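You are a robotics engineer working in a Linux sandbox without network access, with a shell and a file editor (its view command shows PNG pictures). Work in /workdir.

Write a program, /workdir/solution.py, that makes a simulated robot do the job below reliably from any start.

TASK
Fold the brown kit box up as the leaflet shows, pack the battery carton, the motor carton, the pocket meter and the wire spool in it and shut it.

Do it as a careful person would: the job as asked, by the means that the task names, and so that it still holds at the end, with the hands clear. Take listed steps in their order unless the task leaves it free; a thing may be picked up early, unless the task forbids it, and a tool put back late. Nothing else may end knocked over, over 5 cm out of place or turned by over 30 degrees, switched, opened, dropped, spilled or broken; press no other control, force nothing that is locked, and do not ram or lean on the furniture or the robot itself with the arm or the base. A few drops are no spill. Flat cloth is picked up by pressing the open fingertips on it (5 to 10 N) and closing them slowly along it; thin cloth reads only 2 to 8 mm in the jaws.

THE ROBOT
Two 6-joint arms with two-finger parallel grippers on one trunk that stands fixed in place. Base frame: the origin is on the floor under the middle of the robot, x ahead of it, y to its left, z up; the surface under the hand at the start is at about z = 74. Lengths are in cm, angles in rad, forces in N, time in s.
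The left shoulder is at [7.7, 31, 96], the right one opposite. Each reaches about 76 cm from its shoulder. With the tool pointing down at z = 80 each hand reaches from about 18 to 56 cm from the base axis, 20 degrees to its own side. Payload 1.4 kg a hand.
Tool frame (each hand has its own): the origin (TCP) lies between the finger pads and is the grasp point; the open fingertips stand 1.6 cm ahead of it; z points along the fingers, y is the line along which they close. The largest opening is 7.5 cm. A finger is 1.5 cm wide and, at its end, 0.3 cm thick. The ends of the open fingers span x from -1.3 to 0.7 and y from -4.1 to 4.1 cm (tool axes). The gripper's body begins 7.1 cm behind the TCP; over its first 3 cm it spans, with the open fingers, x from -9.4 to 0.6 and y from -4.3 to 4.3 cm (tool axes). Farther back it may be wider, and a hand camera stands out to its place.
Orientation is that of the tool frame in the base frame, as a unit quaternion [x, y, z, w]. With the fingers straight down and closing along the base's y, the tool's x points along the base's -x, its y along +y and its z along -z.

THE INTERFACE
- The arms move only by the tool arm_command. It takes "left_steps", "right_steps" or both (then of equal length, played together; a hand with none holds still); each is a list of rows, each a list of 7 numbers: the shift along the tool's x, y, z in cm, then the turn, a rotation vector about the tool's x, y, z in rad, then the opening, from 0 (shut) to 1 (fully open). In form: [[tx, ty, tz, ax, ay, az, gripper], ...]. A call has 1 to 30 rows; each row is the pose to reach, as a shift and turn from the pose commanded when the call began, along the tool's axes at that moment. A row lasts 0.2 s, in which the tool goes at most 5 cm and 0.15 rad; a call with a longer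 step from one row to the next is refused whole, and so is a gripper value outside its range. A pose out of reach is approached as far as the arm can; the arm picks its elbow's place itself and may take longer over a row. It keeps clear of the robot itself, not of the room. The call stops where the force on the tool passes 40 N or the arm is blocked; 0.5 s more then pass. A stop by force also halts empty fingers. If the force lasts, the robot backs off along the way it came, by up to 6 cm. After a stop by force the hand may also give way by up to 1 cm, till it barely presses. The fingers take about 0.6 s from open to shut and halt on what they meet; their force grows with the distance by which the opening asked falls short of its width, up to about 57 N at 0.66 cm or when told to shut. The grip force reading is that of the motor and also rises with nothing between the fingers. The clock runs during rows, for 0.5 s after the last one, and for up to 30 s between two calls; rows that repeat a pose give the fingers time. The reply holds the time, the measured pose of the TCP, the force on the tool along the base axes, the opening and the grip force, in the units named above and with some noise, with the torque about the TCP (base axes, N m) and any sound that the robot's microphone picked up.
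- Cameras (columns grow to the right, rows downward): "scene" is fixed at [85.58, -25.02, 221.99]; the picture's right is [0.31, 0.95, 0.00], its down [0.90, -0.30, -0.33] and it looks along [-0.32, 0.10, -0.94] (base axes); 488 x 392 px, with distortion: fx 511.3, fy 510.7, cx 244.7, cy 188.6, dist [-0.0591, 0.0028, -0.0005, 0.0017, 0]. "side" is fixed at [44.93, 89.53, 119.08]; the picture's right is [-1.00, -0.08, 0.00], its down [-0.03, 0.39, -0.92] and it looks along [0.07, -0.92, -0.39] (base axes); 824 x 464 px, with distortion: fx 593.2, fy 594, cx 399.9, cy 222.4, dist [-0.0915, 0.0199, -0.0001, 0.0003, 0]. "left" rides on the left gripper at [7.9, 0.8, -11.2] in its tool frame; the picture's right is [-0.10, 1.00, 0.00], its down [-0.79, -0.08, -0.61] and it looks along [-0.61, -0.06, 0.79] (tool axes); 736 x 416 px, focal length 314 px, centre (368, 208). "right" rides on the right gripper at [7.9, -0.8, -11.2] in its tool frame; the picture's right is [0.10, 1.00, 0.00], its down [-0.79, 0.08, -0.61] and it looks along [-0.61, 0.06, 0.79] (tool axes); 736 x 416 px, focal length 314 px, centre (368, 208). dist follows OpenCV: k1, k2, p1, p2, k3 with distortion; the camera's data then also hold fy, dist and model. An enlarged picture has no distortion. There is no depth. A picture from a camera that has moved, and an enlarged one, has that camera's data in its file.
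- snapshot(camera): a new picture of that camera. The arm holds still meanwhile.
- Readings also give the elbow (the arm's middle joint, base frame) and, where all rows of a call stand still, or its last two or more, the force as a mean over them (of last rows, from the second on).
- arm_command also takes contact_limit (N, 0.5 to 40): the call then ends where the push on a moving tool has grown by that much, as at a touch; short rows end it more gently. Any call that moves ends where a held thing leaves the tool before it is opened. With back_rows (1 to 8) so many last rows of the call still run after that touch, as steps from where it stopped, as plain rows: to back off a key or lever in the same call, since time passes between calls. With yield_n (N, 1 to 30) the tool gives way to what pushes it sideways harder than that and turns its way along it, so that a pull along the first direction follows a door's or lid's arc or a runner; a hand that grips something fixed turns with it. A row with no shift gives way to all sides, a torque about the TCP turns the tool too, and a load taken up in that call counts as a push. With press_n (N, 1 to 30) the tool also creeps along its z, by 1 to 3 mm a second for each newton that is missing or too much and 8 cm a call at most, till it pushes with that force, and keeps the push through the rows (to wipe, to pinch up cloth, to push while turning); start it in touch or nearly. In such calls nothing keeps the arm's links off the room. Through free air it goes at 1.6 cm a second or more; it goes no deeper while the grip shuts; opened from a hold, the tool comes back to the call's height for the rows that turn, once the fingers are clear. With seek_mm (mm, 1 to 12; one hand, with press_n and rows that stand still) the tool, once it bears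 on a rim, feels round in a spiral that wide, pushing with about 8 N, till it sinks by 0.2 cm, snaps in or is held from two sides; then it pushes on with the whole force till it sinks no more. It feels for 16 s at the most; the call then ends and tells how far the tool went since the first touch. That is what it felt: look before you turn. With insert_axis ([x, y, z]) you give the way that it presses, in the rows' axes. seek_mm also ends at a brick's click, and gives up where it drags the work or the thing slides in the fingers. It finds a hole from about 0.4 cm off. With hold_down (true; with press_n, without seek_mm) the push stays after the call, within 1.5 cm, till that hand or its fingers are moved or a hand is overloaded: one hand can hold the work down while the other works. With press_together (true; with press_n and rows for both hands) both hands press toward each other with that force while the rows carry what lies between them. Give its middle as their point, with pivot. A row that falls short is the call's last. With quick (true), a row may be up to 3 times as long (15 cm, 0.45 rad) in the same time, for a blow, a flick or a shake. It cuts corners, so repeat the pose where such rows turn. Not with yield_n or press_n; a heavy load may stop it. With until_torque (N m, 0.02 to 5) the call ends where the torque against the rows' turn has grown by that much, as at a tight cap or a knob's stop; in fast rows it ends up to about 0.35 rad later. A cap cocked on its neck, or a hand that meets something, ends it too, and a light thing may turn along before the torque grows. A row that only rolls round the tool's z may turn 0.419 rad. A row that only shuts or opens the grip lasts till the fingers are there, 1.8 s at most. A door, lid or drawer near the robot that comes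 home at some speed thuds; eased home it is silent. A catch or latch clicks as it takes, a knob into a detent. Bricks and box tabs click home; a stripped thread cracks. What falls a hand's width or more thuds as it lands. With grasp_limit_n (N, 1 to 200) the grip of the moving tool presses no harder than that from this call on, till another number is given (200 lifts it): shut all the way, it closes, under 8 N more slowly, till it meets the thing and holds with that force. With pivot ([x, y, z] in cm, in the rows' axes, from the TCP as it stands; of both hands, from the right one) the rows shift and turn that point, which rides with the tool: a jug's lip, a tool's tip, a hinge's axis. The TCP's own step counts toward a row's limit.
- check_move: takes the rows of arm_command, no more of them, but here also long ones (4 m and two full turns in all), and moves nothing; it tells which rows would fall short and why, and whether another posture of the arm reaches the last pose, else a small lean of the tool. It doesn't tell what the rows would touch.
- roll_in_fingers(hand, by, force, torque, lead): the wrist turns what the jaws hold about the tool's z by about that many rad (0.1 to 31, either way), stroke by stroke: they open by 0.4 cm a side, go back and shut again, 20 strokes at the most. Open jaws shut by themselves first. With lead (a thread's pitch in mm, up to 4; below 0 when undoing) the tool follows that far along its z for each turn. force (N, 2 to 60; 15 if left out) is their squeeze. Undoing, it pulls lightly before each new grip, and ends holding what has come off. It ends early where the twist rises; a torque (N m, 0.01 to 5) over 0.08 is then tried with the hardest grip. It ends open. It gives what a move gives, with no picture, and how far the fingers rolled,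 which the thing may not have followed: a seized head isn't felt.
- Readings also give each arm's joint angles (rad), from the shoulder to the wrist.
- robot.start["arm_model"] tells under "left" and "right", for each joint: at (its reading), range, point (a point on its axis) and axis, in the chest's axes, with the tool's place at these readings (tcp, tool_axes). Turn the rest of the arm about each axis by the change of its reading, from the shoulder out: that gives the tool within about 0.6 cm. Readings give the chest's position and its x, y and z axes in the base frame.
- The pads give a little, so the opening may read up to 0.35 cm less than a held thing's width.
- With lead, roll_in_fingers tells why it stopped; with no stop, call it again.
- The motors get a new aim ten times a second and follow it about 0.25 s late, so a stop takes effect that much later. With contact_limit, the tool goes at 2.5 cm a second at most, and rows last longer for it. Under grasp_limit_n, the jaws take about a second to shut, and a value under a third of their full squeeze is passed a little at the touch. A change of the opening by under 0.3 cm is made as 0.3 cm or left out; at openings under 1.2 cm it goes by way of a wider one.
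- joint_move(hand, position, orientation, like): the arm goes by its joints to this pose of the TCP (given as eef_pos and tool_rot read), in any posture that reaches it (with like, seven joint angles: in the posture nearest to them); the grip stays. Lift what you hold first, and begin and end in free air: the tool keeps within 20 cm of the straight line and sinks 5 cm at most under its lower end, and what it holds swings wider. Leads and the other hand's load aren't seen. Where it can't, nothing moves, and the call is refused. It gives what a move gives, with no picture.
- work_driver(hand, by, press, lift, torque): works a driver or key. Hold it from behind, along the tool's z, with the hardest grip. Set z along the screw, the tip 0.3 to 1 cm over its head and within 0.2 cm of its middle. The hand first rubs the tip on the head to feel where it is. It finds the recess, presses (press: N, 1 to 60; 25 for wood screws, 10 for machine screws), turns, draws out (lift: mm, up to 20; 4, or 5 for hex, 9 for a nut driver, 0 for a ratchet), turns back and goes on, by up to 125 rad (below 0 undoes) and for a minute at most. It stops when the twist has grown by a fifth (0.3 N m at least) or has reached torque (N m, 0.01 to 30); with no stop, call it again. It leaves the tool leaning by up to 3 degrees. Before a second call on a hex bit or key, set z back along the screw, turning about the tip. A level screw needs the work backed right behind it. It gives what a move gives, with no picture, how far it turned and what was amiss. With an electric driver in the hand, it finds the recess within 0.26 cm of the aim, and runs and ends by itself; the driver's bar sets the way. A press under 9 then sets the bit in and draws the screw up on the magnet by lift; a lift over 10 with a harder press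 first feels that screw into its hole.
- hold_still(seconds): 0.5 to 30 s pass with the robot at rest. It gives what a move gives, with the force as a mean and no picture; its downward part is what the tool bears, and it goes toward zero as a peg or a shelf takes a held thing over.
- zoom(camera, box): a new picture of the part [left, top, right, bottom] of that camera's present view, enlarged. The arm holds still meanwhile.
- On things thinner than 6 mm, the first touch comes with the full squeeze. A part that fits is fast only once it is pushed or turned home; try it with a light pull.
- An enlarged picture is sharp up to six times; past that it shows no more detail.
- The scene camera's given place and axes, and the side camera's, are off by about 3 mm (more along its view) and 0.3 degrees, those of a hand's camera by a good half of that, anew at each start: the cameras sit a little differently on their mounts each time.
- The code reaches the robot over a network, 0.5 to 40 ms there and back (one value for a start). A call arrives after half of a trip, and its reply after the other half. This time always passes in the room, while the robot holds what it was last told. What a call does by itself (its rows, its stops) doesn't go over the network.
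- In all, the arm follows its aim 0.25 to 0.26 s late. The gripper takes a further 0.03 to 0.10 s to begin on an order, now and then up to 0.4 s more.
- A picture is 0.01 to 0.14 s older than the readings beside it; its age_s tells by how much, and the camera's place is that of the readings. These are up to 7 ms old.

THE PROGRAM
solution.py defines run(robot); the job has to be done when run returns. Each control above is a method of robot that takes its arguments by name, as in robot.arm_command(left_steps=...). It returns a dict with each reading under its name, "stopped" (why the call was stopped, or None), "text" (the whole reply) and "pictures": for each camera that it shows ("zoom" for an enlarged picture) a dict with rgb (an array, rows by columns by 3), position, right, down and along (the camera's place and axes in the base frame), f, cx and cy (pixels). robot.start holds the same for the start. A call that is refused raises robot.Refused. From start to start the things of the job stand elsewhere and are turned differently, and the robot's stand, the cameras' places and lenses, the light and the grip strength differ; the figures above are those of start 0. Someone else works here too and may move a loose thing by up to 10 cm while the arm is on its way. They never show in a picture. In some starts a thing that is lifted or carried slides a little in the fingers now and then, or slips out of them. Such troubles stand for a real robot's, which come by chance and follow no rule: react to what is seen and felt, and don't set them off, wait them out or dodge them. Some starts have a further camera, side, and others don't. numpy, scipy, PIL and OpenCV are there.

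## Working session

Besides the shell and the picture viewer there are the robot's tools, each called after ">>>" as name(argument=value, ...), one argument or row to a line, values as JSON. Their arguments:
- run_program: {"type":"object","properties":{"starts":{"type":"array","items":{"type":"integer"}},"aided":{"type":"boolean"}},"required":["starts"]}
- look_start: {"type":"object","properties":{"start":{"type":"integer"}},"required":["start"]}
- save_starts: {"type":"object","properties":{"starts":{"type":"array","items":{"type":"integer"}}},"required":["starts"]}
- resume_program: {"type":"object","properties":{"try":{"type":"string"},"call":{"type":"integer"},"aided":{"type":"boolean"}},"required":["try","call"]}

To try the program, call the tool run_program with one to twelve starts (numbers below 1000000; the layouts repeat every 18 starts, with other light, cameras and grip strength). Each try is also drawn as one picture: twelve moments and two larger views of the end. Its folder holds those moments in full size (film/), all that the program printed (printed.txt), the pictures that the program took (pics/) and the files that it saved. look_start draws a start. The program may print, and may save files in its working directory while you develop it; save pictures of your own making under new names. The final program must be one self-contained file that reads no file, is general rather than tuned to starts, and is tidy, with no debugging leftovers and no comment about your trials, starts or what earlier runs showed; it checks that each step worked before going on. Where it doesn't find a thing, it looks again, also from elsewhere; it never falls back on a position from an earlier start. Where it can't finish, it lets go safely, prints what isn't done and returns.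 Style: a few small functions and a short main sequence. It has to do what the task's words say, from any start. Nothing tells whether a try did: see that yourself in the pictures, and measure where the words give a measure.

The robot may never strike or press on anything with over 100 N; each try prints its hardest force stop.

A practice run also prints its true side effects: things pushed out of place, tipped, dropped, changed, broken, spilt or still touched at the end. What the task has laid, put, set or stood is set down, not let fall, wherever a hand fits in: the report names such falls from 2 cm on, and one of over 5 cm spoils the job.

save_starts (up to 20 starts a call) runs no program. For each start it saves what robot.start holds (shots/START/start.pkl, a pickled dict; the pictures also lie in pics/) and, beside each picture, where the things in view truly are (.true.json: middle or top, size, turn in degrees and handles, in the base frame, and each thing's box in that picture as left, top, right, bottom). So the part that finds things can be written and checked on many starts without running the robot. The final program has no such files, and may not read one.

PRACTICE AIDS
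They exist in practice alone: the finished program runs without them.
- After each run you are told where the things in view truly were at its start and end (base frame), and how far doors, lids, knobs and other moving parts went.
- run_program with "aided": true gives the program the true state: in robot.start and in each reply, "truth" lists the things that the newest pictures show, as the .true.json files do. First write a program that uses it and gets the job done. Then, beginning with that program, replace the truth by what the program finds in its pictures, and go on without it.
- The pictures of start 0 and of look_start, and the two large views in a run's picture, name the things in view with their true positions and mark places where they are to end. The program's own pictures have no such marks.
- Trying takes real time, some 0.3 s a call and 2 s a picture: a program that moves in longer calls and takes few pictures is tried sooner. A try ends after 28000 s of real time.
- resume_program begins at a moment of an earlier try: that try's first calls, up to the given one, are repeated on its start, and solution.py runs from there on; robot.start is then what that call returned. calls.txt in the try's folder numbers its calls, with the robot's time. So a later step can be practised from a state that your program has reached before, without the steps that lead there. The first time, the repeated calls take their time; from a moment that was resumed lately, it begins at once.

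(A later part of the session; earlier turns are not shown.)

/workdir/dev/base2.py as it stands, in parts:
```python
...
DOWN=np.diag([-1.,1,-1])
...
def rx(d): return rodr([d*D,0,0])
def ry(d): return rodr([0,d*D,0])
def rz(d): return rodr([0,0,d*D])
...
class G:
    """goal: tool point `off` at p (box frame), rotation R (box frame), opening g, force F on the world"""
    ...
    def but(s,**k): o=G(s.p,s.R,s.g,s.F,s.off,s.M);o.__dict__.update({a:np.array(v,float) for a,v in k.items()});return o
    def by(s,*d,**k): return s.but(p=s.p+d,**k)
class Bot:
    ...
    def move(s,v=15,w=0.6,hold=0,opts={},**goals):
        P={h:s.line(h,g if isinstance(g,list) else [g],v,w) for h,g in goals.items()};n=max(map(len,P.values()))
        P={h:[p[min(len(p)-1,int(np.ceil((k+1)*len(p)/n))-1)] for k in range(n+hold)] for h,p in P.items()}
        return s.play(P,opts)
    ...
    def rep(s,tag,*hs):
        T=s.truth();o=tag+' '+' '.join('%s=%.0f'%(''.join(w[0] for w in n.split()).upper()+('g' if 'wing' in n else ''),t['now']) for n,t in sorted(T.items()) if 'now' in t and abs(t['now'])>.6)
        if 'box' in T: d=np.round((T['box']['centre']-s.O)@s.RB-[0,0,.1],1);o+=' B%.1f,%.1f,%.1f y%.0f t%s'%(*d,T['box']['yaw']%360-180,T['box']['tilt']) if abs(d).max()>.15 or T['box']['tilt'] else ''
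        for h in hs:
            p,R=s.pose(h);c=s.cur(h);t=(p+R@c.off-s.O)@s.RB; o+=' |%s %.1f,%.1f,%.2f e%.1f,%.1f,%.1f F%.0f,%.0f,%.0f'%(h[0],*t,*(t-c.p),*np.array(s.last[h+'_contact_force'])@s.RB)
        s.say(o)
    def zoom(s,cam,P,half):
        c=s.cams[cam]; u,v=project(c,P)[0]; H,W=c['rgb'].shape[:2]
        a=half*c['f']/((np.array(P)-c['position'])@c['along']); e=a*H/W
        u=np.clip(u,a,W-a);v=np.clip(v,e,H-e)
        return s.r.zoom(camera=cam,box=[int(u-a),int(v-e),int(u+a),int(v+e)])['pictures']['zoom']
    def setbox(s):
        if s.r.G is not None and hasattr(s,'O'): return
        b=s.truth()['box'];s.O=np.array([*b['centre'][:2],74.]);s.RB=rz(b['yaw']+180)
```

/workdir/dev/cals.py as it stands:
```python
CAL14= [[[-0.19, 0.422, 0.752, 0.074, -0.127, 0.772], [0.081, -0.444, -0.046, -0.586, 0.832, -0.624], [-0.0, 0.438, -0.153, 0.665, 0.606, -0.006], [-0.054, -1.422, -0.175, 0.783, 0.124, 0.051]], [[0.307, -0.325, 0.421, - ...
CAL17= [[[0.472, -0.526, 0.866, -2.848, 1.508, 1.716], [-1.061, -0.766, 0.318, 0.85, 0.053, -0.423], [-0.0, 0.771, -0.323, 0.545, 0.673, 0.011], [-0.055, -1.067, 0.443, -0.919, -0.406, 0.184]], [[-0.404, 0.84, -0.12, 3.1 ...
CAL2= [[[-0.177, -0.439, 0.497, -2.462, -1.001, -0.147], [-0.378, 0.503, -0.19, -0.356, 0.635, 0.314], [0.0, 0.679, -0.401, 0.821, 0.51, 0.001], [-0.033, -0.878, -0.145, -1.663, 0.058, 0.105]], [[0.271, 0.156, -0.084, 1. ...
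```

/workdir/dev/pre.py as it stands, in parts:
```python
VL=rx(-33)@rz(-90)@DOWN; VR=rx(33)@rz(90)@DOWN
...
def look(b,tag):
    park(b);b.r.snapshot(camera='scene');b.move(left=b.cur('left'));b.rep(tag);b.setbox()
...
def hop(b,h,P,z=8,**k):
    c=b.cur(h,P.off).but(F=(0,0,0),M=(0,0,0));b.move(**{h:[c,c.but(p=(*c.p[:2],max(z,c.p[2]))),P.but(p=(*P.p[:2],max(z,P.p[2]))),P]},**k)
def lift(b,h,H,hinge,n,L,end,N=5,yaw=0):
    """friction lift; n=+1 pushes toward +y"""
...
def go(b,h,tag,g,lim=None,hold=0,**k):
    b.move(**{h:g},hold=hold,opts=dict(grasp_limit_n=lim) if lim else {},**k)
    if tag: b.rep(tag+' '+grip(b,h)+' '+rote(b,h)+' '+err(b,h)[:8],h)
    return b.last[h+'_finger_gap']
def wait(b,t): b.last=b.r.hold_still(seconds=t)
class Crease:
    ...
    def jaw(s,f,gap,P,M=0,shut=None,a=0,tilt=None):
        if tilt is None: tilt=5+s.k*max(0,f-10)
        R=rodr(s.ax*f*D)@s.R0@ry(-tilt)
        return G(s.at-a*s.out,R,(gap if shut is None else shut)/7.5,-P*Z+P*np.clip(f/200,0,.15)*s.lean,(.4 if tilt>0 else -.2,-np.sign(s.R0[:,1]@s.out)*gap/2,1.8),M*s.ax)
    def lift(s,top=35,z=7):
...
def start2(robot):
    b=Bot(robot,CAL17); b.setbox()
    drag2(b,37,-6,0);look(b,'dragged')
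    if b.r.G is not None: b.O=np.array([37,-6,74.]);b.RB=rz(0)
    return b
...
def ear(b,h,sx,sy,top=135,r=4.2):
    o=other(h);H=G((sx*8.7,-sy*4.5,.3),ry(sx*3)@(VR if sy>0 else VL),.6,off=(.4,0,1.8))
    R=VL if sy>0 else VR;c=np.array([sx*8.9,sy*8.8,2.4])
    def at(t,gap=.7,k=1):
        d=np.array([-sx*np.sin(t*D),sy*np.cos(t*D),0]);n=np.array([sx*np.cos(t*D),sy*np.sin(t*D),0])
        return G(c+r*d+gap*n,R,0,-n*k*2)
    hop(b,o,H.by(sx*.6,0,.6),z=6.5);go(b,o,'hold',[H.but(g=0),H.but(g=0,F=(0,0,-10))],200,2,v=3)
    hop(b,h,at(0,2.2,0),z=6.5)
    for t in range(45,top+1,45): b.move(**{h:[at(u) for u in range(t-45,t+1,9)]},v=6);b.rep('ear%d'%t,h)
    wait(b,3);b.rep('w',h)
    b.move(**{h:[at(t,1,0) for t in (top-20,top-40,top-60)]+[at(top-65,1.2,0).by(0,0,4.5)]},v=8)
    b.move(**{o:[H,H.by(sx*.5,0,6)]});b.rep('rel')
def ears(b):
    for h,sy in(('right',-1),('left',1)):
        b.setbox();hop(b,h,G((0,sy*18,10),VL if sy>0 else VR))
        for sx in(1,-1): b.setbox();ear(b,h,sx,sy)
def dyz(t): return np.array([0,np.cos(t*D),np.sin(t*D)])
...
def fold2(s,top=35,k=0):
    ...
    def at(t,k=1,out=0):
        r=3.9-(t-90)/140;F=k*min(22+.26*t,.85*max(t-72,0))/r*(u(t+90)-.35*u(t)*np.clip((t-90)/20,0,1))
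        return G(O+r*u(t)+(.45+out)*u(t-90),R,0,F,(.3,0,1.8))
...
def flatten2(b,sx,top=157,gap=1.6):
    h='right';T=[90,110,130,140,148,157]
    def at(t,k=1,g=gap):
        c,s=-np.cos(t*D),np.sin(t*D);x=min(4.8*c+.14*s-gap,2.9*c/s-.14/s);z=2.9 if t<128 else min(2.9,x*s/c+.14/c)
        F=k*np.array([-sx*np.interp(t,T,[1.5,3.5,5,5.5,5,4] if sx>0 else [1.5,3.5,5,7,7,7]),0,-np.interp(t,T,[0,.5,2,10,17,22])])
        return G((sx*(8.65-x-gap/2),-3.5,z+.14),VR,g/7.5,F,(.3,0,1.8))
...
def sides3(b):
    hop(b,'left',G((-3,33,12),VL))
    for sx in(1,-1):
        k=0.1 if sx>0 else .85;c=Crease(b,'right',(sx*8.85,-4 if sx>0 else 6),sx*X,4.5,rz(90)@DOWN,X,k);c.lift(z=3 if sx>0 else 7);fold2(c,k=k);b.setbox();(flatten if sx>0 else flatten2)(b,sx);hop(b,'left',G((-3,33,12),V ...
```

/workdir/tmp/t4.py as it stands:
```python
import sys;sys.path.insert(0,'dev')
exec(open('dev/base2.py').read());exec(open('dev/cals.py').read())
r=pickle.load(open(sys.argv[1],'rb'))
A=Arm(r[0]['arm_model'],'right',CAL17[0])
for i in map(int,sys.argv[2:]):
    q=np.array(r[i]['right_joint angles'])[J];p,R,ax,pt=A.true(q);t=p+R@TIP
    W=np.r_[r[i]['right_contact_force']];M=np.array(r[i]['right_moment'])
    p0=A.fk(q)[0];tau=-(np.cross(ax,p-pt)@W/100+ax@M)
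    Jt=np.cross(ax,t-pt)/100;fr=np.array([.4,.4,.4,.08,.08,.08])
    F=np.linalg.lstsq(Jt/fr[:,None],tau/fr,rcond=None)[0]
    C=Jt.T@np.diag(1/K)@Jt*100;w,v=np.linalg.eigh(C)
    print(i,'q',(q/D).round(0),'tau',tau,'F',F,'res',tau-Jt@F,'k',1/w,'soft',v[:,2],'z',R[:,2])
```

```bash
cd /workdir; ./L; python3 tmp/t4.py runs/059_start17/rec.pkl 67 68 69 70 71 | cut -c1-100
```

```text
/workdir/runs/059_start17
#63 up gap3.04 f0.0 r-0.2,-0.1,0.2 err 0.3  LBE=-29 LFE=-29 LS=90 RFE=1 RS=68 B-0.5,-0.2,-0.0 y-1 t0 |r -9.0,6.1,5.62 e-0.2,0.1,-0.2 F1,0,-2
#67 s130gap1.58 f1.4 LBE=-29 LFE=-29 LS=90 RS=133 |r -5.3,-3.2,2.67 e1.0,0.3,0.4 F-6,-1,3
#68 s140gap1.62 f2.7 LBE=-29 LFE=-29 LS=90 RBE=-6 RFE=-6 RS=138 |r -5.0,-3.3,2.35 e0.7,0.2,0.2 F-9,-0,10
#69 s148gap1.65 f4.7 LBE=-29 LFE=-29 LS=90 RBE=-16 RFE=-16 RS=142 |r -4.9,-3.5,1.99 e0.4,0.0,0.1 F-7,2,16
#70 s157gap1.72 f9.2 LBE=-29 LFE=-29 LS=90 RBE=-25 RFE=-25 RS=146 |r -4.9,-3.5,1.79 e0.1,-0.0,0.3 F-8,1,22
#71 w LBE=-29 LFE=-29 LS=90 RBE=-31 RFE=-31 RS=148 |r -4.8,-3.5,1.70 e0.2,0.0,0.2 F-8,1,22
#72 rel LBE=-29 LFE=-29 LS=90 RBE=-14 RFE=-14 RS=87
#77 sides LFE=-29 RFE=-14 RS=87
67 q [ 34.  24. 129.   7.  63. -50.] tau [-1.35  0.1  -1.57 -1.07  0.75 -0.26] F [ 5.98  0.71 -3.24]
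68 q [ 34.  25. 128.   7.  63. -51.] tau [-2.11  1.94 -1.08 -1.25  1.33 -0.48] F [  8.91   1.02 -10.
69 q [ 34.  26. 127.   8.  63. -51.] tau [-2.2   4.66  1.68 -0.15  1.66 -0.35] F [  6.48  -1.39 -16.
70 q [ 34.  27. 126.   9.  63. -51.] tau [-2.28  6.06  1.95 -0.34  2.02 -0.39] F [  8.21  -0.56 -21.
71 q [ 34.  27. 126.   8.  63. -51.] tau [-2.27  6.14  2.   -0.42  2.09 -0.53] F [  8.75  -0.32 -22.
```

```bash
cd /workdir; python3 - <<'E'
s=open('dev/pre.py').read()
s=s.replace("c,s=-np.cos(t*D),np.sin(t*D);x=min(4.8*c","gap=np.interp(t,[140,157],[1.6,1.]);g=g or gap;c,s=-np.cos(t*D),np.sin(t*D);x=min(4.8*c").replace("def at(t,k=1,g=gap):","def at(t,k=1,g=0):")
s=s.replace("else [1.5,3.5,5,7,7,7]),0,-np.interp(t,T,[0,.5,2,10,17,22])","else [1.5,3.5,5,7,7,7]),0,-np.interp(t,T,[0,.5,2,10,16,19])").replace("[1.5,3.5,5,5.5,5,4]","[1.5,3.5,5,5.5,4.5,3.5]")
s=s.replace("(flatten if sx>0 else flatten2)(b,sx)","flatten2(b,sx)")
s=s.replace("hop(b,h,at(0,2.2,0),z=6.5)\n","hop(b,h,at(-30,2,0),z=6.5)\n")
s=s.replace("b.move(**{h:[at(u) for u in range(t-45,t+1,9)]},v=6)","b.move(**{h:[at(u) for u in range(t-45 if t>45 else -27,t+1,9)]},v=6)")
open('dev/pre.py','w').write(s)
E
cat > dev/j2.py <<'E'
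def main(robot):
    b=start2(robot);sides3(b);look(b,'sides');ears(b);look(b,'ears');b.zoom('side',b.O,18)
E
./mk j2 17 053 31 | head -3; head -3 runs/053*/log.txt
```

```text
L finger [29. -4. 89.  1.] R body [ 29. -10.  85.   2.]
arm-arm min 4.3 at call 100; calls under: []
plateL min 1.3 at call 97; calls under: [97]
#31 back gap1.49 f0.2 r-0.1,0.2,0.1 err 0.3  LS=72 B-0.3,0.1,0.1 y-1 t0 |r 8.7,-4.0,0.60 e-0.2,-0.0,-0.2 F-8,-6,0
#32 up gap3.04 f0.1 r-0.1,0.1,-0.0 err 0.3  LS=68 B-0.3,0.1,-0.0 y-1 t0 |r 8.7,-3.8,5.59 e-0.1,0.2,-0.2 F10,5,-1
#36 s100 LS=132 RBE=1 |r 6.0,-4.3,3.48 e-2.4,-0.3,-0.5 F-4,-4,4
```

>>> resume_program(
  try="053_start17",
  call=31,
  aided=true,
)

```text
start 17: the program ran to its end; ended at 278 s after 88 calls; force stops 0; side effects: none; picture: runs/060_start17/film.png
truly, at the start (base frame, cm): brown kit box middle [40.8, 5.0, 74.1], turned -178.0 degrees; battery carton middle [63.6, 24.4, 74.8], turned -121.0 degrees; brown kit box inside top [40.9, 4.9, 74.3], turned -178.0 degrees; motor carton middle [29.4, 28.1, 75.1], turned -89.0 degrees; pocket meter middle [60.7, 7.6, 75.0], turned 176.0 degrees; wire spool middle [37.8, 31.6, 75.0], turned 59.0 degrees; brown kit box right back ear middle [30.1, -6.8, 74.1], turned to 0.0 degrees (shut 90.0, open 0.0); brown kit box right side middle [29.8, 4.7, 74.1], turned to 0.0 degrees (shut 90.0, open 0.0); brown kit box right front ear middle [29.5, 16.5, 74.1], turned to -0.0 degrees (shut 90.0, open 0.0); brown kit box inner wall middle [40.4, 22.0, 74.1], turned to 0.0 degrees (shut 90.0, open 0.0); brown kit box wall top middle [40.5, 19.3, 74.1], turned to -0.0 degrees (shut 90.0, open 0.0); brown kit box front wall middle [40.5, 16.6, 74.1], turned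 to -0.0 degrees (shut 90.0, open 0.0); brown kit box back wall middle [41.2, -6.5, 74.1], turned to -0.0 degrees (shut 90.0, open 0.0); brown kit box right lid wing middle [31.4, -18.2, 74.1], turned to 0.0 degrees (shut 90.0, open 0.0); brown kit box lid middle [41.5, -17.6, 74.1], turned to 0.0 degrees (shut 90.0, open 0.0); brown kit box left front ear middle [51.6, 17.1, 74.1], turned to -0.0 degrees (shut 90.0, open 0.0)
truly, at the end (base frame, cm): brown kit box middle [37.8, -2.8, 74.1], turned 177.0 degrees; battery carton middle [63.6, 24.4, 74.8], turned -121.0 degrees; brown kit box inside top [37.8, -3.0, 74.3], turned 177.0 degrees; motor carton middle [29.4, 28.1, 75.1], turned -89.0 degrees; pocket meter middle [60.7, 7.6, 75.0], turned 176.0 degrees; wire spool middle [37.8, 31.6, 75.0], turned 59.0 degrees; brown kit box lid flap middle [35.9, -36.0, 74.1], turned to 0.0 degrees (shut 90.0, open 0.0); brown kit box inner wall middle [38.8, 14.2, 74.2], turned to -0.0 degrees (shut 90.0, open 0.0); brown kit box wall top middle [38.6, 11.5, 74.2], turned to -0.1 degrees (shut 90.0, open 0.0); brown kit box right front ear middle [32.3, 6.7, 76.8], turned to 82.4 degrees (shut 90.0, open 0.0); brown kit box front wall middle [38.4, 8.8, 74.2], turned to 0.0 degrees (shut 90.0, open 0.0); brown kit box lid middle [36.5, -25.4, 74.2], turned to -0.1 degrees (shut 90.0, open 0.0); brown kit box left front ear middle [44.7, 5.9, 77.2], turned to 84.5 degrees (shut 90.0, open 0.0); brown kit box right lid wing middle [26.4, -25.1, 74.2], turned to 0.2 degrees (shut 90.0, open 0.0); brown kit box left lid wing middle [46.5, -26.3, 74.2], turned to 0.8 degrees (shut 90.0, open 0.0); brown kit box right side middle [28.9, -2.3, 76.6], turned to 84.2 degrees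 (shut 90.0, open 0.0)
truly, parts that move: brown kit box right back ear turns from 90 (shut) to 0 (open) degrees: 0 at the start, -17.7 to 146.1 on the way, 83 at the end; brown kit box right side turns from 90 (shut) to 0 (open) degrees: 0 at the start, 0 to 142.5 on the way, 84.2 at the end; brown kit box right front ear turns from 90 (shut) to 0 (open) degrees: -0 at the start, -17.8 to 145.1 on the way, 82.4 at the end; brown kit box inner wall turns from 90 (shut) to 0 (open) degrees: 0 at the start, 0 to 0 on the way, -0 at the end; brown kit box wall top turns from 90 (shut) to 0 (open) degrees: -0 at the start, -0.1 to -0 on the way, -0.1 at the end; brown kit box front wall turns from 90 (shut) to 0 (open) degrees: -0 at the start, -0 to 0.7 on the way, 0 at the end; brown kit box back wall turns from 90 (shut) to 0 (open) degrees: -0 at the start, -0.1 to 0.2 on the way, 0 at the end; brown kit box right lid wing turns from 90 (shut) to 0 (open) degrees: 0 at the start, 0 to 0.2 on the way, 0.2 at the end
```

```bash
cd /workdir; ./L | grep -v "close\|f20\|top\|open\|shut\|grip\|back\|ear45\|ear90" | cut -c1-170
```

```text
/workdir/runs/060_start17
#32 up gap3.04 f0.1 r-0.2,0.1,-0.1 err 0.3  LS=68 B-0.3,0.1,-0.0 y-1 t0 |r 8.8,-3.9,5.57 e-0.1,0.1,-0.2 F6,3,-1
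#36 s130gap1.58 f2.5 LS=129 RBE=1 |r 6.2,-3.7,2.36 e-0.0,-0.2,0.1 F8,0,3
#37 s140gap1.68 f7.8 LBE=-1 LFE=-1 LS=135 RBE=1 |r 5.8,-3.8,2.02 e0.1,-0.3,-0.1 F7,0,11
#37 FAR 10.1
#38 s148gap1.62 f17.9 LBE=-2 LFE=-2 LS=135 RBE=1 |r 5.7,-4.0,1.78 e0.5,-0.5,-0.3 F7,-2,15
#38 FAR 10.7
#39 s157gap1.16 f17.6 LBE=-1 LFE=-1 LS=128 RBE=1 |r 5.9,-4.0,2.12 e1.2,-0.5,0.4 F1,-1,20
#40 w LBE=-1 LFE=-1 LS=128 RBE=1 |r 5.9,-4.0,2.12 e1.2,-0.5,0.4 F2,-2,20
#41 rel LBE=-1 LFE=-1 LS=76 RBE=1
#54 f47 gap3.89 f14.2 r0.5,-0.6,-0.0 err 6.1  LBE=-1 LFE=-1 LS=76 RBE=1 RS=68 B-0.5,0.2,-0.0 y0 t0 |r -8.7,6.5,0.36 e0.1,0.5,0.1 F2,3,13
#60 twist gap0.26 f54.1 r-0.2,-3.5,1.6 err 4.3  LBE=-1 LFE=-1 LS=75 RS=119 B0.2,0.0,-0.0 y-1 t0 |r -8.1,6.1,0.14 e0.7,0.1,-0.1 F-9,-3,14
#63 up gap3.04 f0.2 r-0.2,-0.1,0.0 err 0.4  LBE=-1 LFE=-1 LS=75 RS=67 B-0.4,-0.3,-0.0 y-1 t0 |r -8.9,5.8,5.41 e-0.1,-0.2,-0.4 F-1,-1,-2
#67 s130gap1.58 f2.2 LBE=-1 LFE=-1 LS=75 RS=130 |r -5.5,-3.2,2.69 e0.8,0.3,0.4 F-6,-0,4
#68 s140gap1.62 f3.1 LBE=-1 LFE=-1 LS=75 RBE=-6 RFE=-6 RS=138 |r -5.1,-3.4,2.32 e0.6,0.1,0.2 F-8,0,10
#69 s148gap1.49 f9.7 LBE=-1 LFE=-1 LS=75 RBE=-13 RFE=-13 RS=141 |r -5.0,-3.4,2.14 e0.1,0.1,0.1 F-10,2,14
#70 s157gap1.39 f28.7 LBE=-1 LFE=-1 LS=75 RBE=-17 RFE=-17 RS=142 |r -4.9,-3.4,2.10 e-0.2,0.1,0.3 F-7,1,20
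#71 w LBE=-1 LFE=-1 LS=75 RBE=-18 RFE=-18 RS=142 |r -4.9,-3.4,2.10 e-0.2,0.1,0.3 F-7,-0,20
#72 rel LBE=-1 LFE=-1 LS=75 RBE=-6 RFE=-6 RS=84
#77 sides LFE=-1 LLWg=1 RFE=-6 RS=84
#80 hold gap0.20 f54.3 r-0.1,0.2,0.4 err 5.8  LBE=-1 LFE=-1 LS=87 RBE=-6 B0.3,0.0,0.1 y-1 t0 |l 8.9,4.5,0.70 e0.2,-0.0,0.4 F4,-2,11
#84 ear135 LBE=144 LFE=-1 LLWg=1 LS=87 RBE=-6 RS=84 B0.3,0.0,0.1 y-1 t0 |r 6.4,-5.8,2.95 e0.9,0.5,0.5 F-6,-3,-0
#85 w LBE=145 LFE=-1 LLWg=1 LS=87 RBE=-6 RS=84 B0.3,0.0,0.1 y-1 t0 |r 6.4,-5.8,2.99 e1.0,0.5,0.6 F-2,-2,0
#87 rel LBE=82 LFE=-1 LLWg=1 LS=76 RBE=-6
#89 hold gap0.20 f53.7 r-0.1,0.9,0.1 err 5.0  LBE=82 LLWg=1 LS=76 RFE=-6 RS=88 B-0.3,-0.2,0.1 y-1 t0 |l -9.2,4.5,0.71 e-0.5,0.0,0.4 F-2,0,14
#93 ear135 LBE=82 LS=76 RBE=146 RFE=-6 RS=88 B-0.3,-0.1,0.1 y-1 t0 |r -6.1,-6.1,2.46 e-0.7,0.2,0.1 F0,-1,1
#94 w LBE=82 LS=76 RBE=146 RFE=-6 RS=88 B-0.3,-0.1,0.1 y-1 t0 |r -6.1,-6.1,2.46 e-0.7,0.2,0.1 F1,-1,1
#96 rel LBE=82 RBE=83 RFE=-6 RS=84 B0.2,-0.4,-0.0 y-2 t0
#99 hold gap0.20 f54.1 r-0.3,-0.7,-0.1 err 5.1  LBE=82 LFE=-1 LLWg=1 LS=87 RBE=83 RFE=-6 B0.3,0.2,-0.0 y-3 t0 |r 9.1,-4.7,0.97 e0.4,-0.2,0.7 F3,-1,13
#103 ear135 LBE=82 LFE=148 LS=88 RBE=83 RFE=-6 RS=84 B0.3,0.2,-0.0 y-3 t0 |l 6.5,5.8,3.02 e1.1,-0.5,0.6 F-4,3,1
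#104 w LBE=82 LFE=149 LS=88 RBE=83 RFE=-6 RS=84 B0.3,0.2,-0.0 y-3 t0 |l 6.6,5.8,3.03 e1.1,-0.5,0.6 F-3,2,-0
#106 rel LBE=82 LFE=84 LLWg=1 LS=76 RBE=83 RFE=-6 B-0.2,0.3,-0.0 y-2 t0
#108 hold gap0.20 f54.2 r-0.1,0.1,-0.0 err 4.2  LBE=82 LFE=84 LS=76 RBE=83 RFE=-6 RS=87 B-0.3,0.2,-0.0 y-3 t0 |r -8.9,-4.5,0.64 e-0.2,0.0,0.3 F-1,-1,14
#112 ear135 LBE=82 LFE=84 LS=76 RBE=83 RFE=145 RS=87 B-0.3,0.1,-0.0 y-3 t0 |l -6.1,5.9,2.59 e-0.7,-0.4,0.2 F-2,3,1
#113 w LBE=82 LFE=84 LS=76 RBE=83 RFE=145 RS=87 B-0.3,0.1,-0.0 y-3 t0 |l -6.1,5.9,2.59 e-0.7,-0.4,0.2 F-1,1,1
#115 rel LBE=82 LFE=84 RBE=83 RFE=82 RS=84 B-0.2,0.1,-0.0 y-3 t0
#118 ears LFE=84 LLWg=1 RFE=82 RS=84 B-0.2,0.1,-0.0 y-3 t0
```

```bash
cd /workdir; for r in 047 048 049; do echo $r; cat runs/$r*/log.txt | cut -c1-190 | tail -16; done
```

```text
047
#112 under FW=1 IW=17 LBE=83 LFE=81 LS=83 RBE=86 RFE=82 RS=79 WT=1 |l -0.0,17.7,0.20 e-0.0,-0.1,-0.2 F-0,2,-0
#113 (15, 10)gap0.00 f12.2 FW=11 IW=23 LBE=83 LFE=81 LS=83 RBE=86 RFE=82 RS=79 WT=5 |l -0.1,17.3,3.20 e-0.1,-0.1,-0.1 F1,2,-6
#114 (30, 12)gap0.00 f12.0 FW=27 IW=27 LBE=83 LFE=81 LS=83 RBE=86 RFE=82 RS=79 WT=7 |l 0.0,15.7,5.65 e0.0,-0.4,0.1 F2,2,-2
#115 (45, 15)gap0.00 f12.6 FW=47 IW=28 LBE=83 LFE=81 LS=83 RBE=86 RFE=82 RS=79 WT=8 |l -0.0,13.3,7.42 e-0.0,-0.8,0.1 F-2,-0,0
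#116 (58, 19)gap0.00 f12.2 FW=64 IW=28 LBE=83 LFE=84 LS=82 RBE=86 RFE=83 RS=79 WT=8 |l -0.0,10.9,8.41 e-0.0,-1.0,0.1 F3,2,-1
#117 (62, 21)gap7.49 f0.0 FW=33 IW=17 LBE=83 LFE=81 LS=81 RBE=86 RFE=83 RS=78 |l -0.3,9.7,8.80 e-0.3,-1.3,0.3 F-2,1,1
#118 (70, 27)gap7.49 f0.0 FW=33 IW=17 LBE=83 LFE=81 LS=81 RBE=86 RFE=83 RS=78 |l -0.5,8.0,7.79 e-0.5,-1.1,-0.6 F7,1,-2
#120 (78, 40)gap7.49 f0.1 FW=36 IW=18 LBE=83 LFE=81 LS=81 RBE=86 RFE=83 RS=78 WT=1 |l -0.8,6.6,5.18 e-0.8,-0.2,-1.9 F-1,1,0
#121 (82, 48)gap6.04 f1.4 FW=54 IW=18 LBE=83 LFE=81 LS=81 RBE=86 RFE=83 RS=78 WT=2 |l -0.8,6.3,3.64 e-0.8,0.3,-2.3 F-6,5,2
#123 (85, 57)gap4.03 f6.1 FW=77 IW=9 LBE=83 LFE=87 LS=80 RBE=86 RFE=86 RS=77 WT=-3 |l -0.7,5.8,3.11 e-0.7,0.1,-1.5 F-1,4,1
#124 (87, 64)gap3.73 f3.9 FW=76 IW=15 LBE=83 LFE=86 LS=80 RBE=86 RFE=86 RS=77 |l -0.7,6.8,2.22 e-0.7,1.0,-1.4 F2,-1,5
#125 (88, 72)gap3.43 f10.8 FW=71 IW=18 LBE=83 LFE=85 LS=80 RBE=86 RFE=84 RS=77 WT=2 |l -0.6,7.7,1.84 e-0.6,1.4,-0.9 F-1,4,6
#127 (90, 82)gap3.40 f14.6 FW=67 IW=21 LBE=83 LFE=84 LS=80 RBE=86 RFE=83 RS=77 WT=3 |l -0.7,8.8,1.73 e-0.7,1.6,-0.2 F8,-2,4
#128 shut gap3.33 f53.9 r6.5,0.9,0.4 err 1.4  FW=54 IW=28 LBE=83 LFE=81 LS=80 RBE=86 RFE=83 RS=77 WT=7 |l -0.7,10.8,1.19 e-0.7,2.5,-0.0 F-1,1,5
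#129 open gap4.55 f1.1 r3.1,1.4,0.6 err 1.4  FW=55 IW=27 LBE=83 LFE=81 LS=80 RBE=86 RFE=83 RS=77 WT=7 |l -0.6,10.1,1.42 e-0.6,1.3,0.2 F-3,4,3
#130 up FW=65 IW=20 LBE=83 LFE=83 LS=79 RBE=86 RFE=83 RS=77 WT=3
048
#113 up FW=82 IW=27 LBE=83 LFE=88 LS=81 RBE=86 RFE=88 RS=78 WT=7 |l -0.2,8.4,8.44 e-0.2,-1.5,0.2 F1,0,-1
#115 rel FW=44 IW=18 LBE=83 LFE=81 LS=81 RBE=86 RFE=83 RS=78 WT=1 |l 0.0,16.1,5.03 e0.0,0.0,-0.0 F-0,-1,1
#116 open FW=44 IW=18 LBE=83 LFE=81 LS=81 RBE=86 RFE=83 RS=78 WT=1 |l 0.1,16.0,5.10 e0.1,-0.1,0.0 F-1,-1,0
#117 (45, 15)gap5.97 f0.0 FW=57 IW=18 LBE=83 LFE=82 LS=81 RBE=86 RFE=83 RS=78 WT=1 |l -0.2,13.0,7.32 e-0.2,-1.1,0.3 F7,2,-4
#118 (58, 19)gap5.97 f0.1 FW=72 IW=19 LBE=83 LFE=85 LS=80 RBE=86 RFE=84 RS=77 WT=2 |l -0.3,10.9,8.28 e-0.3,-1.0,0.3 F0,1,-2
#119 (70, 27)gap5.97 f0.1 FW=88 IW=23 LBE=83 LFE=89 LS=80 RBE=86 RFE=89 RS=77 WT=5 |l -0.3,8.0,8.24 e-0.3,-1.2,0.1 F7,-0,-1
#121 (75, 33)gap5.97 f0.3 FW=91 IW=32 LBE=83 LFE=96 LS=80 RBE=86 RFE=94 RS=77 WT=11 |l -0.3,6.9,7.57 e-0.3,-1.1,-0.1 F-1,2,1
#122 (78, 40)gap5.97 f0.5 FW=94 IW=40 LBE=83 LFE=109 LS=79 RBE=86 RFE=105 RS=77 WT=15 |l -0.4,6.2,6.92 e-0.4,-0.9,-0.0 F-2,3,5
#123 (82, 48)gap3.96 f0.1 FW=94 IW=45 LBE=83 LFE=115 LS=78 RBE=86 RFE=110 RS=78 WT=32 |l -0.3,5.4,5.78 e-0.3,-0.9,-0.1 F7,4,6
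#125 (85, 57)gap3.63 f0.1 FW=94 IW=48 LBE=83 LFE=114 LS=78 RBE=86 RFE=111 RS=79 WT=34 |l -0.2,5.1,5.50 e-0.2,-0.8,0.8 F-0,7,11
#126 (87, 64)gap3.33 f0.0 FW=94 IW=52 LBE=83 LFE=114 LS=80 RBE=86 RFE=112 RS=80 WT=34 |l -0.2,5.3,5.18 e-0.2,-0.8,1.4 F-2,5,12
#127 (88, 72)gap3.07 f3.1 FW=94 IW=53 LBE=83 LFE=114 LS=80 RBE=86 RFE=112 RS=80 WT=35 |l -0.2,5.5,5.11 e-0.2,-0.9,2.1 F-2,3,15
#129 (90, 82)gap2.18 f5.9 FW=93 IW=50 LBE=83 LFE=113 LS=81 RBE=86 RFE=113 RS=81 WT=38 |l -0.1,6.4,5.08 e-0.1,-0.9,2.9 F-7,5,16
#130 shut gap0.00 f41.3 r-0.9,-1.0,-0.0 err 5.3  FW=93 IW=44 LBE=83 LFE=111 LS=81 RBE=86 RFE=111 RS=81 WT=43 |l 0.0,7.5,5.10 e0.0,-0.8,3.9 F-2,-2,19
#131 open gap4.55 f1.3 r4.0,0.2,0.4 err 2.3  FW=43 IW=28 LBE=83 LFE=81 LS=82 RBE=86 RFE=83 RS=79 WT=25 |l 0.0,10.7,2.52 e0.0,1.9,1.3 F4,1,5
#132 up FW=54 IW=27 LBE=83 LFE=81 LS=81 RBE=86 RFE=83 RS=79 WT=22
049
#7 dragged  B-2.6,-7.2,-0.0 y-1 t0
#12 close gap4.62 f6.6 r0.2,-0.3,0.2 err 5.9  LS=2 |r 9.0,-3.9,0.07 e0.2,0.1,-0.2 F-0,-0,15
#14 f20 gap4.49 f15.4 r0.1,0.0,0.2 err 9.2  LS=24 |r 8.9,-4.0,0.08 e0.1,0.0,-0.2 F1,2,21
#15 top gap4.46 f15.1 r-0.2,-0.1,-0.2 err 9.0  LS=40 |r 9.0,-4.2,0.17 e0.2,-0.2,-0.1 F-3,-0,18
#17 open gap5.45 f0.1 r-0.3,-0.8,0.4 err 2.8  LS=18 |r 9.1,-4.0,0.13 e0.3,-0.0,-0.1 F-3,-1,8
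#22 touch LS=19 |r 13.2,-5.5,0.52 e-0.2,0.0,0.0 F11,1,-2
#23 s35 LS=29 B-1.0,0.8,-0.0 y-8 t0 |r 10.6,-6.3,1.10 e-2.1,-0.8,-0.6 F9,-2,0
#24 s55 LS=36 B-1.7,1.4,-0.0 y-14 t0 |r 8.8,-6.9,1.58 e-2.8,-1.4,-1.3 F12,-2,1
#25 s85 LS=51 B-2.5,2.2,-0.0 y-22 t0 |r 6.1,-7.2,2.31 e-3.1,-1.7,-1.5 F10,-3,1
#26 !! ['stopped in row 3 (left hand): the force on the tool passed its limit at 40 N (the readings are from after the stop); the commanded pose is now the measured one'] stopped in row 3 (l
```

```bash
cd /workdir; python3 - <<'E'
s=open('dev/pre.py').read()
s=s.replace("gap=np.interp(t,[140,157],[1.6,1.]);g=g or gap","gap=1.6;g=g or gap").replace("[0,.5,2,10,16,19]","[0,.5,2,10,17,23]")
s+='''
def sides4(b):
    hop(b,'left',G((-3,33,12),VL))
    for sx in(1,-1):
        k=0.1 if sx>0 else .85;c=Crease(b,'right',(sx*8.85,-4 if sx>0 else 6),sx*X,4.5,rz(90)@DOWN,X,k);c.lift(z=3 if sx>0 else 7);fold2(c,k=k);b.setbox()
    flatten2(b,-1);hop(b,'left',G((-3,33,12),VL));b.setbox()
def holdfar(b,y=0,N=18):
    h='right';R=ry(-2)@rx(43)@rz(90)@DOWN;s=np.sign(R[0,1])
    at=lambda gap,F:G((3.7,y,.3),R,gap/7.5,(0,0,-F),(.4,-s*gap/2,1.8))
    hop(b,h,at(7.5,0).by(0,0,1),z=8);b.move(right=[at(7.5,2),at(7.5,N)],v=4)
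    go(b,h,'holdfar',[at(g,N) for g in(7,6.5,6,5.5,5.1)],200,2);return at(5.1,N)
def precrease(b):
    h='left';c=Crease(b,h,(1,13.7),Y,5.5,DOWN,-Y*0,.6);c.lift(top=38);L=c.L;jaw=c.jaw
    gap=go(b,h,'shut',[jaw(0,L+.9,22),jaw(0,L-.5,22,0,0)],20,3)
    gap=go(b,h,'f47',[jaw(25,gap,18,20,0),jaw(45,gap,14,25,0)],w=.4);wait(b,3)
    go(b,h,'open',[jaw(45,gap,10),jaw(45,L+.9,8),jaw(0,L+.9,8)])
    b.move(left=jaw(0,L+.9,0).by(0,0,7));b.rep('up')
'''
open('dev/pre.py','w').write(s)
E
cat > dev/j3.py <<'E'
def main(robot):
    b=start2(robot);sides4(b);look(b,'sides');ears(b);look(b,'ears');precrease(b);b.zoom('side',b.O+b.RB@[0,10,3],14);b.setbox();H=holdfar(b);b.zoom('side',b.O+b.RB@[0,10,3],14)
E
./mk j3 17 053 32
```

```text
L finger [29. -4. 89.  1.] R body [ 29. -10.  85.   2.]
arm-arm min 4.3 at call 89; calls under: []
plateL min 1.3 at call 86; calls under: [86]
plateR min 2.2 at call 27; calls under: []
tableL min -2.9 at call 102; calls under: [43 44 45 46 47 49 50 57 58 59 60 61]
tableR min -5.9 at call 13; calls under: [ 2  3 11 12 13 14 15 17 18 19 20 21]
```

>>> resume_program(
  try="053_start17",
  call=32,
  aided=true,
)

```text
start 17: the program ran to its end; ended at 296 s after 94 calls; force stops 0; side effects: kit box is still touched; kit box left side is still touched; picture: runs/061_start17/film.png
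truly, at the start (base frame, cm): brown kit box middle [40.8, 5.0, 74.1], turned -178.0 degrees; battery carton middle [63.6, 24.4, 74.8], turned -121.0 degrees; brown kit box inside top [40.9, 4.9, 74.3], turned -178.0 degrees; motor carton middle [29.4, 28.1, 75.1], turned -89.0 degrees; pocket meter middle [60.7, 7.6, 75.0], turned 176.0 degrees; wire spool middle [37.8, 31.6, 75.0], turned 59.0 degrees; brown kit box right back ear middle [30.1, -6.8, 74.1], turned to 0.0 degrees (shut 90.0, open 0.0); brown kit box right side middle [29.8, 4.7, 74.1], turned to 0.0 degrees (shut 90.0, open 0.0); brown kit box right front ear middle [29.5, 16.5, 74.1], turned to -0.0 degrees (shut 90.0, open 0.0); brown kit box inner wall middle [40.4, 22.0, 74.1], turned to 0.0 degrees (shut 90.0, open 0.0); brown kit box wall top middle [40.5, 19.3, 74.1], turned to -0.0 degrees (shut 90.0, open 0.0); brown kit box front wall middle [40.5, 16.6, 74.1], turned to -0.0 degrees (shut 90.0, open 0.0); brown kit box back wall middle [41.2, -6.5, 74.1], turned to -0.0 degrees (shut 90.0, open 0.0); brown kit box right lid wing middle [31.4, -18.2, 74.1], turned to 0.0 degrees (shut 90.0, open 0.0); brown kit box lid middle [41.5, -17.6, 74.1], turned to 0.0 degrees (shut 90.0, open 0.0); brown kit box left front ear middle [51.6, 17.1, 74.1], turned to -0.0 degrees (shut 90.0, open 0.0)
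truly, at the end (base frame, cm): brown kit box middle [38.3, -3.5, 74.1], turned 178.0 degrees; battery carton middle [63.6, 24.4, 74.8], turned -121.0 degrees; brown kit box inside top [38.3, -3.6, 74.3], turned 178.0 degrees; motor carton middle [29.4, 28.1, 75.1], turned -89.0 degrees; pocket meter middle [60.7, 7.6, 75.0], turned 176.0 degrees; wire spool middle [37.8, 31.6, 75.0], turned 59.0 degrees; brown kit box left side middle [46.9, -3.8, 76.6], turned to 90.2 degrees (shut 90.0, open 0.0); brown kit box inner wall middle [38.9, 13.0, 75.6], turned to 37.8 degrees (shut 90.0, open 0.0); brown kit box left back ear middle [43.9, -12.9, 76.5], turned to 80.4 degrees (shut 90.0, open 0.0); brown kit box wall top middle [38.8, 10.9, 74.2], turned to 0.1 degrees (shut 90.0, open 0.0); brown kit box front wall middle [38.7, 8.1, 74.2], turned to 0.3 degrees (shut 90.0, open 0.0); brown kit box left front ear middle [44.6, 6.3, 76.5], turned to 66.4 degrees (shut 90.0, open 0.0); brown kit box back wall middle [37.9, -15.0, 74.1], turned to 0.1 degrees (shut 90.0, open 0.0); brown kit box right front ear middle [32.7, 5.9, 76.7], turned to 82.9 degrees (shut 90.0, open 0.0); brown kit box right back ear middle [31.8, -12.4, 76.7], turned to 82.2 degrees (shut 90.0, open 0.0); brown kit box right side middle [29.5, -3.2, 76.6], turned to 86.4 degrees (shut 90.0, open 0.0)
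truly, parts that move: brown kit box right back ear turns from 90 (shut) to 0 (open) degrees: 0 at the start, -27.9 to 145.5 on the way, 82.2 at the end; brown kit box right side turns from 90 (shut) to 0 (open) degrees: 0 at the start, 0 to 146.8 on the way, 86.4 at the end; brown kit box right front ear turns from 90 (shut) to 0 (open) degrees: -0 at the start, -27.9 to 146.6 on the way, 82.9 at the end; brown kit box inner wall turns from 90 (shut) to 0 (open) degrees: 0 at the start, -0.6 to 74.8 on the way, 37.8 at the end; brown kit box wall top turns from 90 (shut) to 0 (open) degrees: -0 at the start, -0.5 to 9.7 on the way, 0.1 at the end; brown kit box front wall turns from 90 (shut) to 0 (open) degrees: -0 at the start, -0.3 to 0.5 on the way, 0.3 at the end; brown kit box back wall turns from 90 (shut) to 0 (open) degrees: -0 at the start, -0.2 to 0.2 on the way, 0.1 at the end; brown kit box right lid wing turns from 90 (shut) to 0 (open) degrees: 0 at the start, 0 to 0.3 on the way, 0.2 at the end
```

```bash
cd /workdir; ./L | grep -v "ear45\|ear90\|ear135" | tail -32| cut -c1-170
```

```text
#49 twist gap0.23 f53.9 r0.0,-3.4,1.3 err 4.3  LS=67 RBE=1 RS=119 B0.4,-0.3,0.1 y-1 t0 |r -7.9,6.1,0.13 e1.0,0.1,-0.1 F-11,-5,14
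#51 back gap1.45 f0.3 r-0.2,-0.3,0.1 err 0.4  LS=67 RBE=1 RS=74 B-0.2,-0.6,0.1 y-1 t0 |r -8.7,6.0,0.43 e0.2,-0.0,-0.4 F1,1,-2
#52 up gap2.97 f0.0 r-0.1,-0.3,0.2 err 0.5  LS=67 RBE=1 RS=68 B-0.3,-0.6,-0.0 y-1 t0 |r -8.9,5.9,5.33 e-0.1,-0.1,-0.4 F1,0,-2
#56 s130gap1.58 f2.0 LS=67 RS=130 |r -5.5,-3.3,2.73 e0.8,0.2,0.5 F-6,-1,3
#57 s140gap1.62 f1.9 LS=67 RBE=-6 RFE=-6 RS=138 |r -5.1,-3.4,2.30 e0.6,0.1,0.2 F-8,-2,11
#58 s148gap1.68 f7.3 LS=67 RBE=-16 RFE=-16 RS=143 |r -5.1,-3.5,1.90 e0.2,-0.0,0.0 F-10,-1,17
#59 s157gap1.75 f10.9 LS=67 RBE=-26 RFE=-26 RS=146 |r -4.9,-3.6,1.70 e0.1,-0.1,0.2 F-8,-0,24
#60 w LS=67 RBE=-28 RFE=-28 RS=147 |r -4.9,-3.5,1.65 e0.1,-0.0,0.1 F-8,1,24
#61 rel LS=67 RBE=-13 RFE=-13 RS=86
#66 sides RFE=-13 RS=86
#69 hold gap0.20 f53.3 r-0.5,-0.4,0.2 err 6.0  LS=87 RBE=-13 B0.5,0.0,0.1 y-2 t0 |l 9.0,4.4,0.82 e0.3,-0.1,0.5 F3,-1,12
#74 w LBE=143 LS=87 RBE=-13 RS=86 B0.5,0.0,-0.0 y-2 t0 |r 6.4,-5.8,2.97 e1.0,0.5,0.6 F-2,-1,0
#76 rel LBE=81 LS=68 RBE=-13 B-0.3,-0.1,0.1 y0 t0
#78 hold gap0.20 f54.2 r-0.0,0.8,0.2 err 4.8  LBE=81 LS=68 RFE=-12 RS=87 B-0.4,-0.2,0.1 y0 t0 |l -9.2,4.6,0.40 e-0.5,0.1,0.1 F-2,0,12
#83 w LBE=81 LS=68 RBE=146 RFE=-12 RS=88 B-0.4,-0.1,0.1 y0 t0 |r -6.2,-6.1,2.51 e-0.8,0.2,0.1 F-0,-1,1
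#85 rel LBE=81 RBE=83 RFE=-12 RS=86 B0.1,-0.3,0.1 y-1 t0
#88 hold gap0.20 f54.1 r-0.1,-0.9,-0.3 err 5.2  LBE=81 LS=88 RBE=82 RFE=-12 B0.5,0.3,-0.0 y-2 t0 |r 9.3,-4.5,1.00 e0.6,0.0,0.7 F2,0,12
#93 w LBE=81 LFE=147 LS=88 RBE=82 RFE=-12 RS=86 B0.5,0.3,-0.0 y-2 t0 |l 6.5,5.7,3.14 e1.0,-0.6,0.7 F-1,2,0
#95 rel LBE=81 LFE=83 LS=68 RBE=82 RFE=-12 B-0.2,0.4,-0.0 y-2 t0
#97 hold gap0.20 f53.8 r-0.1,-0.5,-0.1 err 4.4  LBE=81 LFE=83 LS=68 RBE=82 RFE=-12 RS=87 |r -8.5,-4.5,0.81 e0.2,-0.0,0.5 F-1,1,15
#102 w LBE=81 LFE=83 LS=68 RBE=82 RFE=147 RS=87 |l -6.2,6.0,2.64 e-0.7,-0.3,0.2 F-1,1,1
#104 rel LBE=81 LFE=83 RBE=82 RFE=83 RS=87 B0.6,0.1,-0.0 y-3 t0
#107 ears LFE=83 RFE=83 RS=87 B0.6,0.1,-0.0 y-3 t0
#111 close gap5.64 f4.8 r0.2,0.9,0.0 err 3.6  LBE=81 LFE=83 LS=68 RBE=82 RFE=83 RS=86 B-0.0,0.2,0.1 y-3 t0 |l 0.7,13.7,-0.09 e-0.3,0.1,-0.4 F2,0,14
#113 f20 gap4.88 f14.4 r-1.0,1.6,0.6 err 5.8  IW=14 LBE=81 LFE=83 LS=68 RBE=82 RFE=83 RS=86 WT=9 B-0.0,0.2,0.1 y-3 t0 |l 0.6,13.9,-0.20 e-0.4,0.2,-0.5 F1,1,21
#114 top gap4.69 f10.3 r-0.6,1.3,0.3 err 6.0  IW=34 LBE=81 LFE=104 LS=77 RBE=82 RFE=83 RS=86 WT=10 B-0.0,0.2,0.1 y-3 t0 |l 0.6,13.8,-0.21 e-0.4,0.1,-0.5 F1,2,19
#116 open gap6.44 f0.1 r1.6,0.5,0.1 err 1.8  IW=15 LBE=81 LFE=83 LS=68 RBE=82 RFE=83 RS=86 B0.2,0.0,0.1 y-2 t0 |l 0.7,14.5,0.06 e-0.3,0.8,-0.2 F3,-1,6
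#117 shut gap4.46 f12.9 r0.9,1.4,0.3 err 5.2  IW=16 LBE=81 LFE=83 LS=68 RBE=82 RFE=83 RS=86 B0.2,0.1,0.1 y-2 t0 |l 0.5,14.3,-0.18 e-0.5,0.6,-0.5 F4,-1,18
#118 f47 gap3.60 f11.7 r0.4,0.5,-0.0 err 5.4  IW=66 LBE=81 LFE=108 LS=78 RBE=82 RFE=83 RS=86 WT=5 B0.2,0.1,-0.0 y-2 t0 |l 1.1,14.2,0.33 e0.1,0.5,0.0 F3,0,14
#120 open gap6.34 f0.1 r0.8,-0.1,-0.3 err 2.0  IW=38 LBE=80 LFE=66 LS=63 RBE=82 RFE=83 RS=86 B0.1,-0.7,0.1 y-2 t0 |l 0.9,13.8,0.02 e-0.1,0.1,-0.3 F-5,3,8
#121 up IW=38 LBE=80 LFE=66 LS=63 RFE=83 RS=86 B0.1,-0.6,0.1 y-2 t0
#125 holdfar gap5.15 f3.0 r-0.5,0.4,-0.6 err 8.5  IW=38 LBE=80 LFE=66 LS=90 RBE=82 RFE=83 RS=86 |r 3.8,-0.5,0.14 e0.1,-0.5,-0.2 F1,-1,18
```

View /workdir/tmp/a.png

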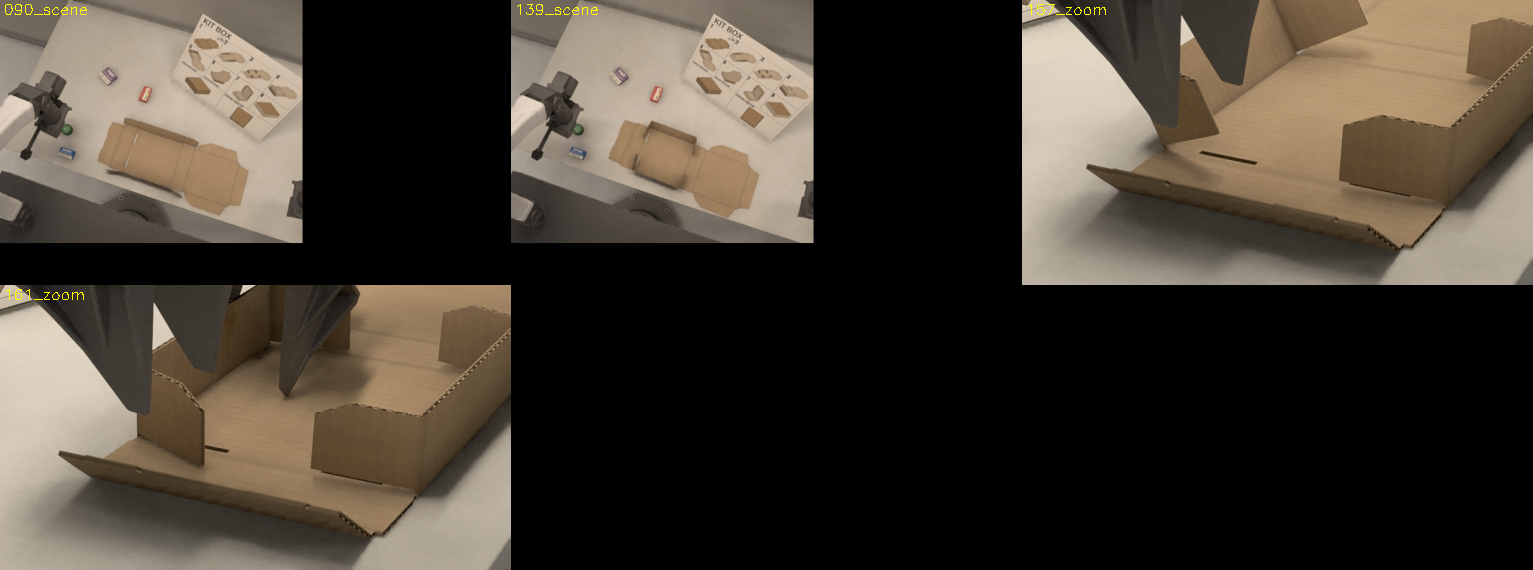

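```bash
cd /workdir; cat >> dev/pre.py <<'E'
def pushover(b,H,x=2,top=150):
    h='left'
    def at(t,k=1,out=0):
        a=3.5;p=np.array([x,13.97,.14])+.69*dyz(t/3)+a*dyz(t)+(.45+out)*dyz(t-90)
        return G(p,rx(np.interp(t,[60,120],[-25,-10]))@DOWN,0,k*np.interp(t,[40,90,150],[3,6,6.5])*dyz(max(t,70)+90))
    hop(b,h,at(40,0).by(0,3,0),z=6)
    for t in range(60,top+1,30):
        gs=[at(u) for u in range(t-20,t+1,10)];b.move(left=gs,right=H.but(F=H.F-.5*gs[-1].F[1]*Y),v=4);b.rep('p%d'%t,h)
    wait(b,3);b.rep('w',h)
    b.move(left=[at(top-20,.3),at(top-50,0),at(70,0,1),at(60,0,2)],right=H,v=5);b.rep('rel')
def upto125(robot):
    b=start2(robot);sides4(b);look(b,'sides');ears(b);look(b,'ears');precrease(b);b.zoom('side',b.O+b.RB@[0,10,3],14);b.setbox();return b,holdfar(b)
E
cat > dev/j4.py <<'E'
def main(robot):
    b,H=upto125(robot);pushover(b,H);b.zoom('side',b.O+b.RB@[0,10,3],14)
E
./mk j4 17 061 125
```

```text
L finger [29. -4. 89.  1.] R body [ 29. -10.  85.   2.]
arm-arm min 4.3 at call 89; calls under: []
plateL min 1.3 at call 86; calls under: [86]
plateR min 2.2 at call 27; calls under: []
tableL min -2.9 at call 102; calls under: [43 44 45 46 47 49 50 57 58 59 60 61]
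tableR min -5.9 at call 13; calls under: [ 2  3 11 12 13 14 15 17 18 19 20 21]
```

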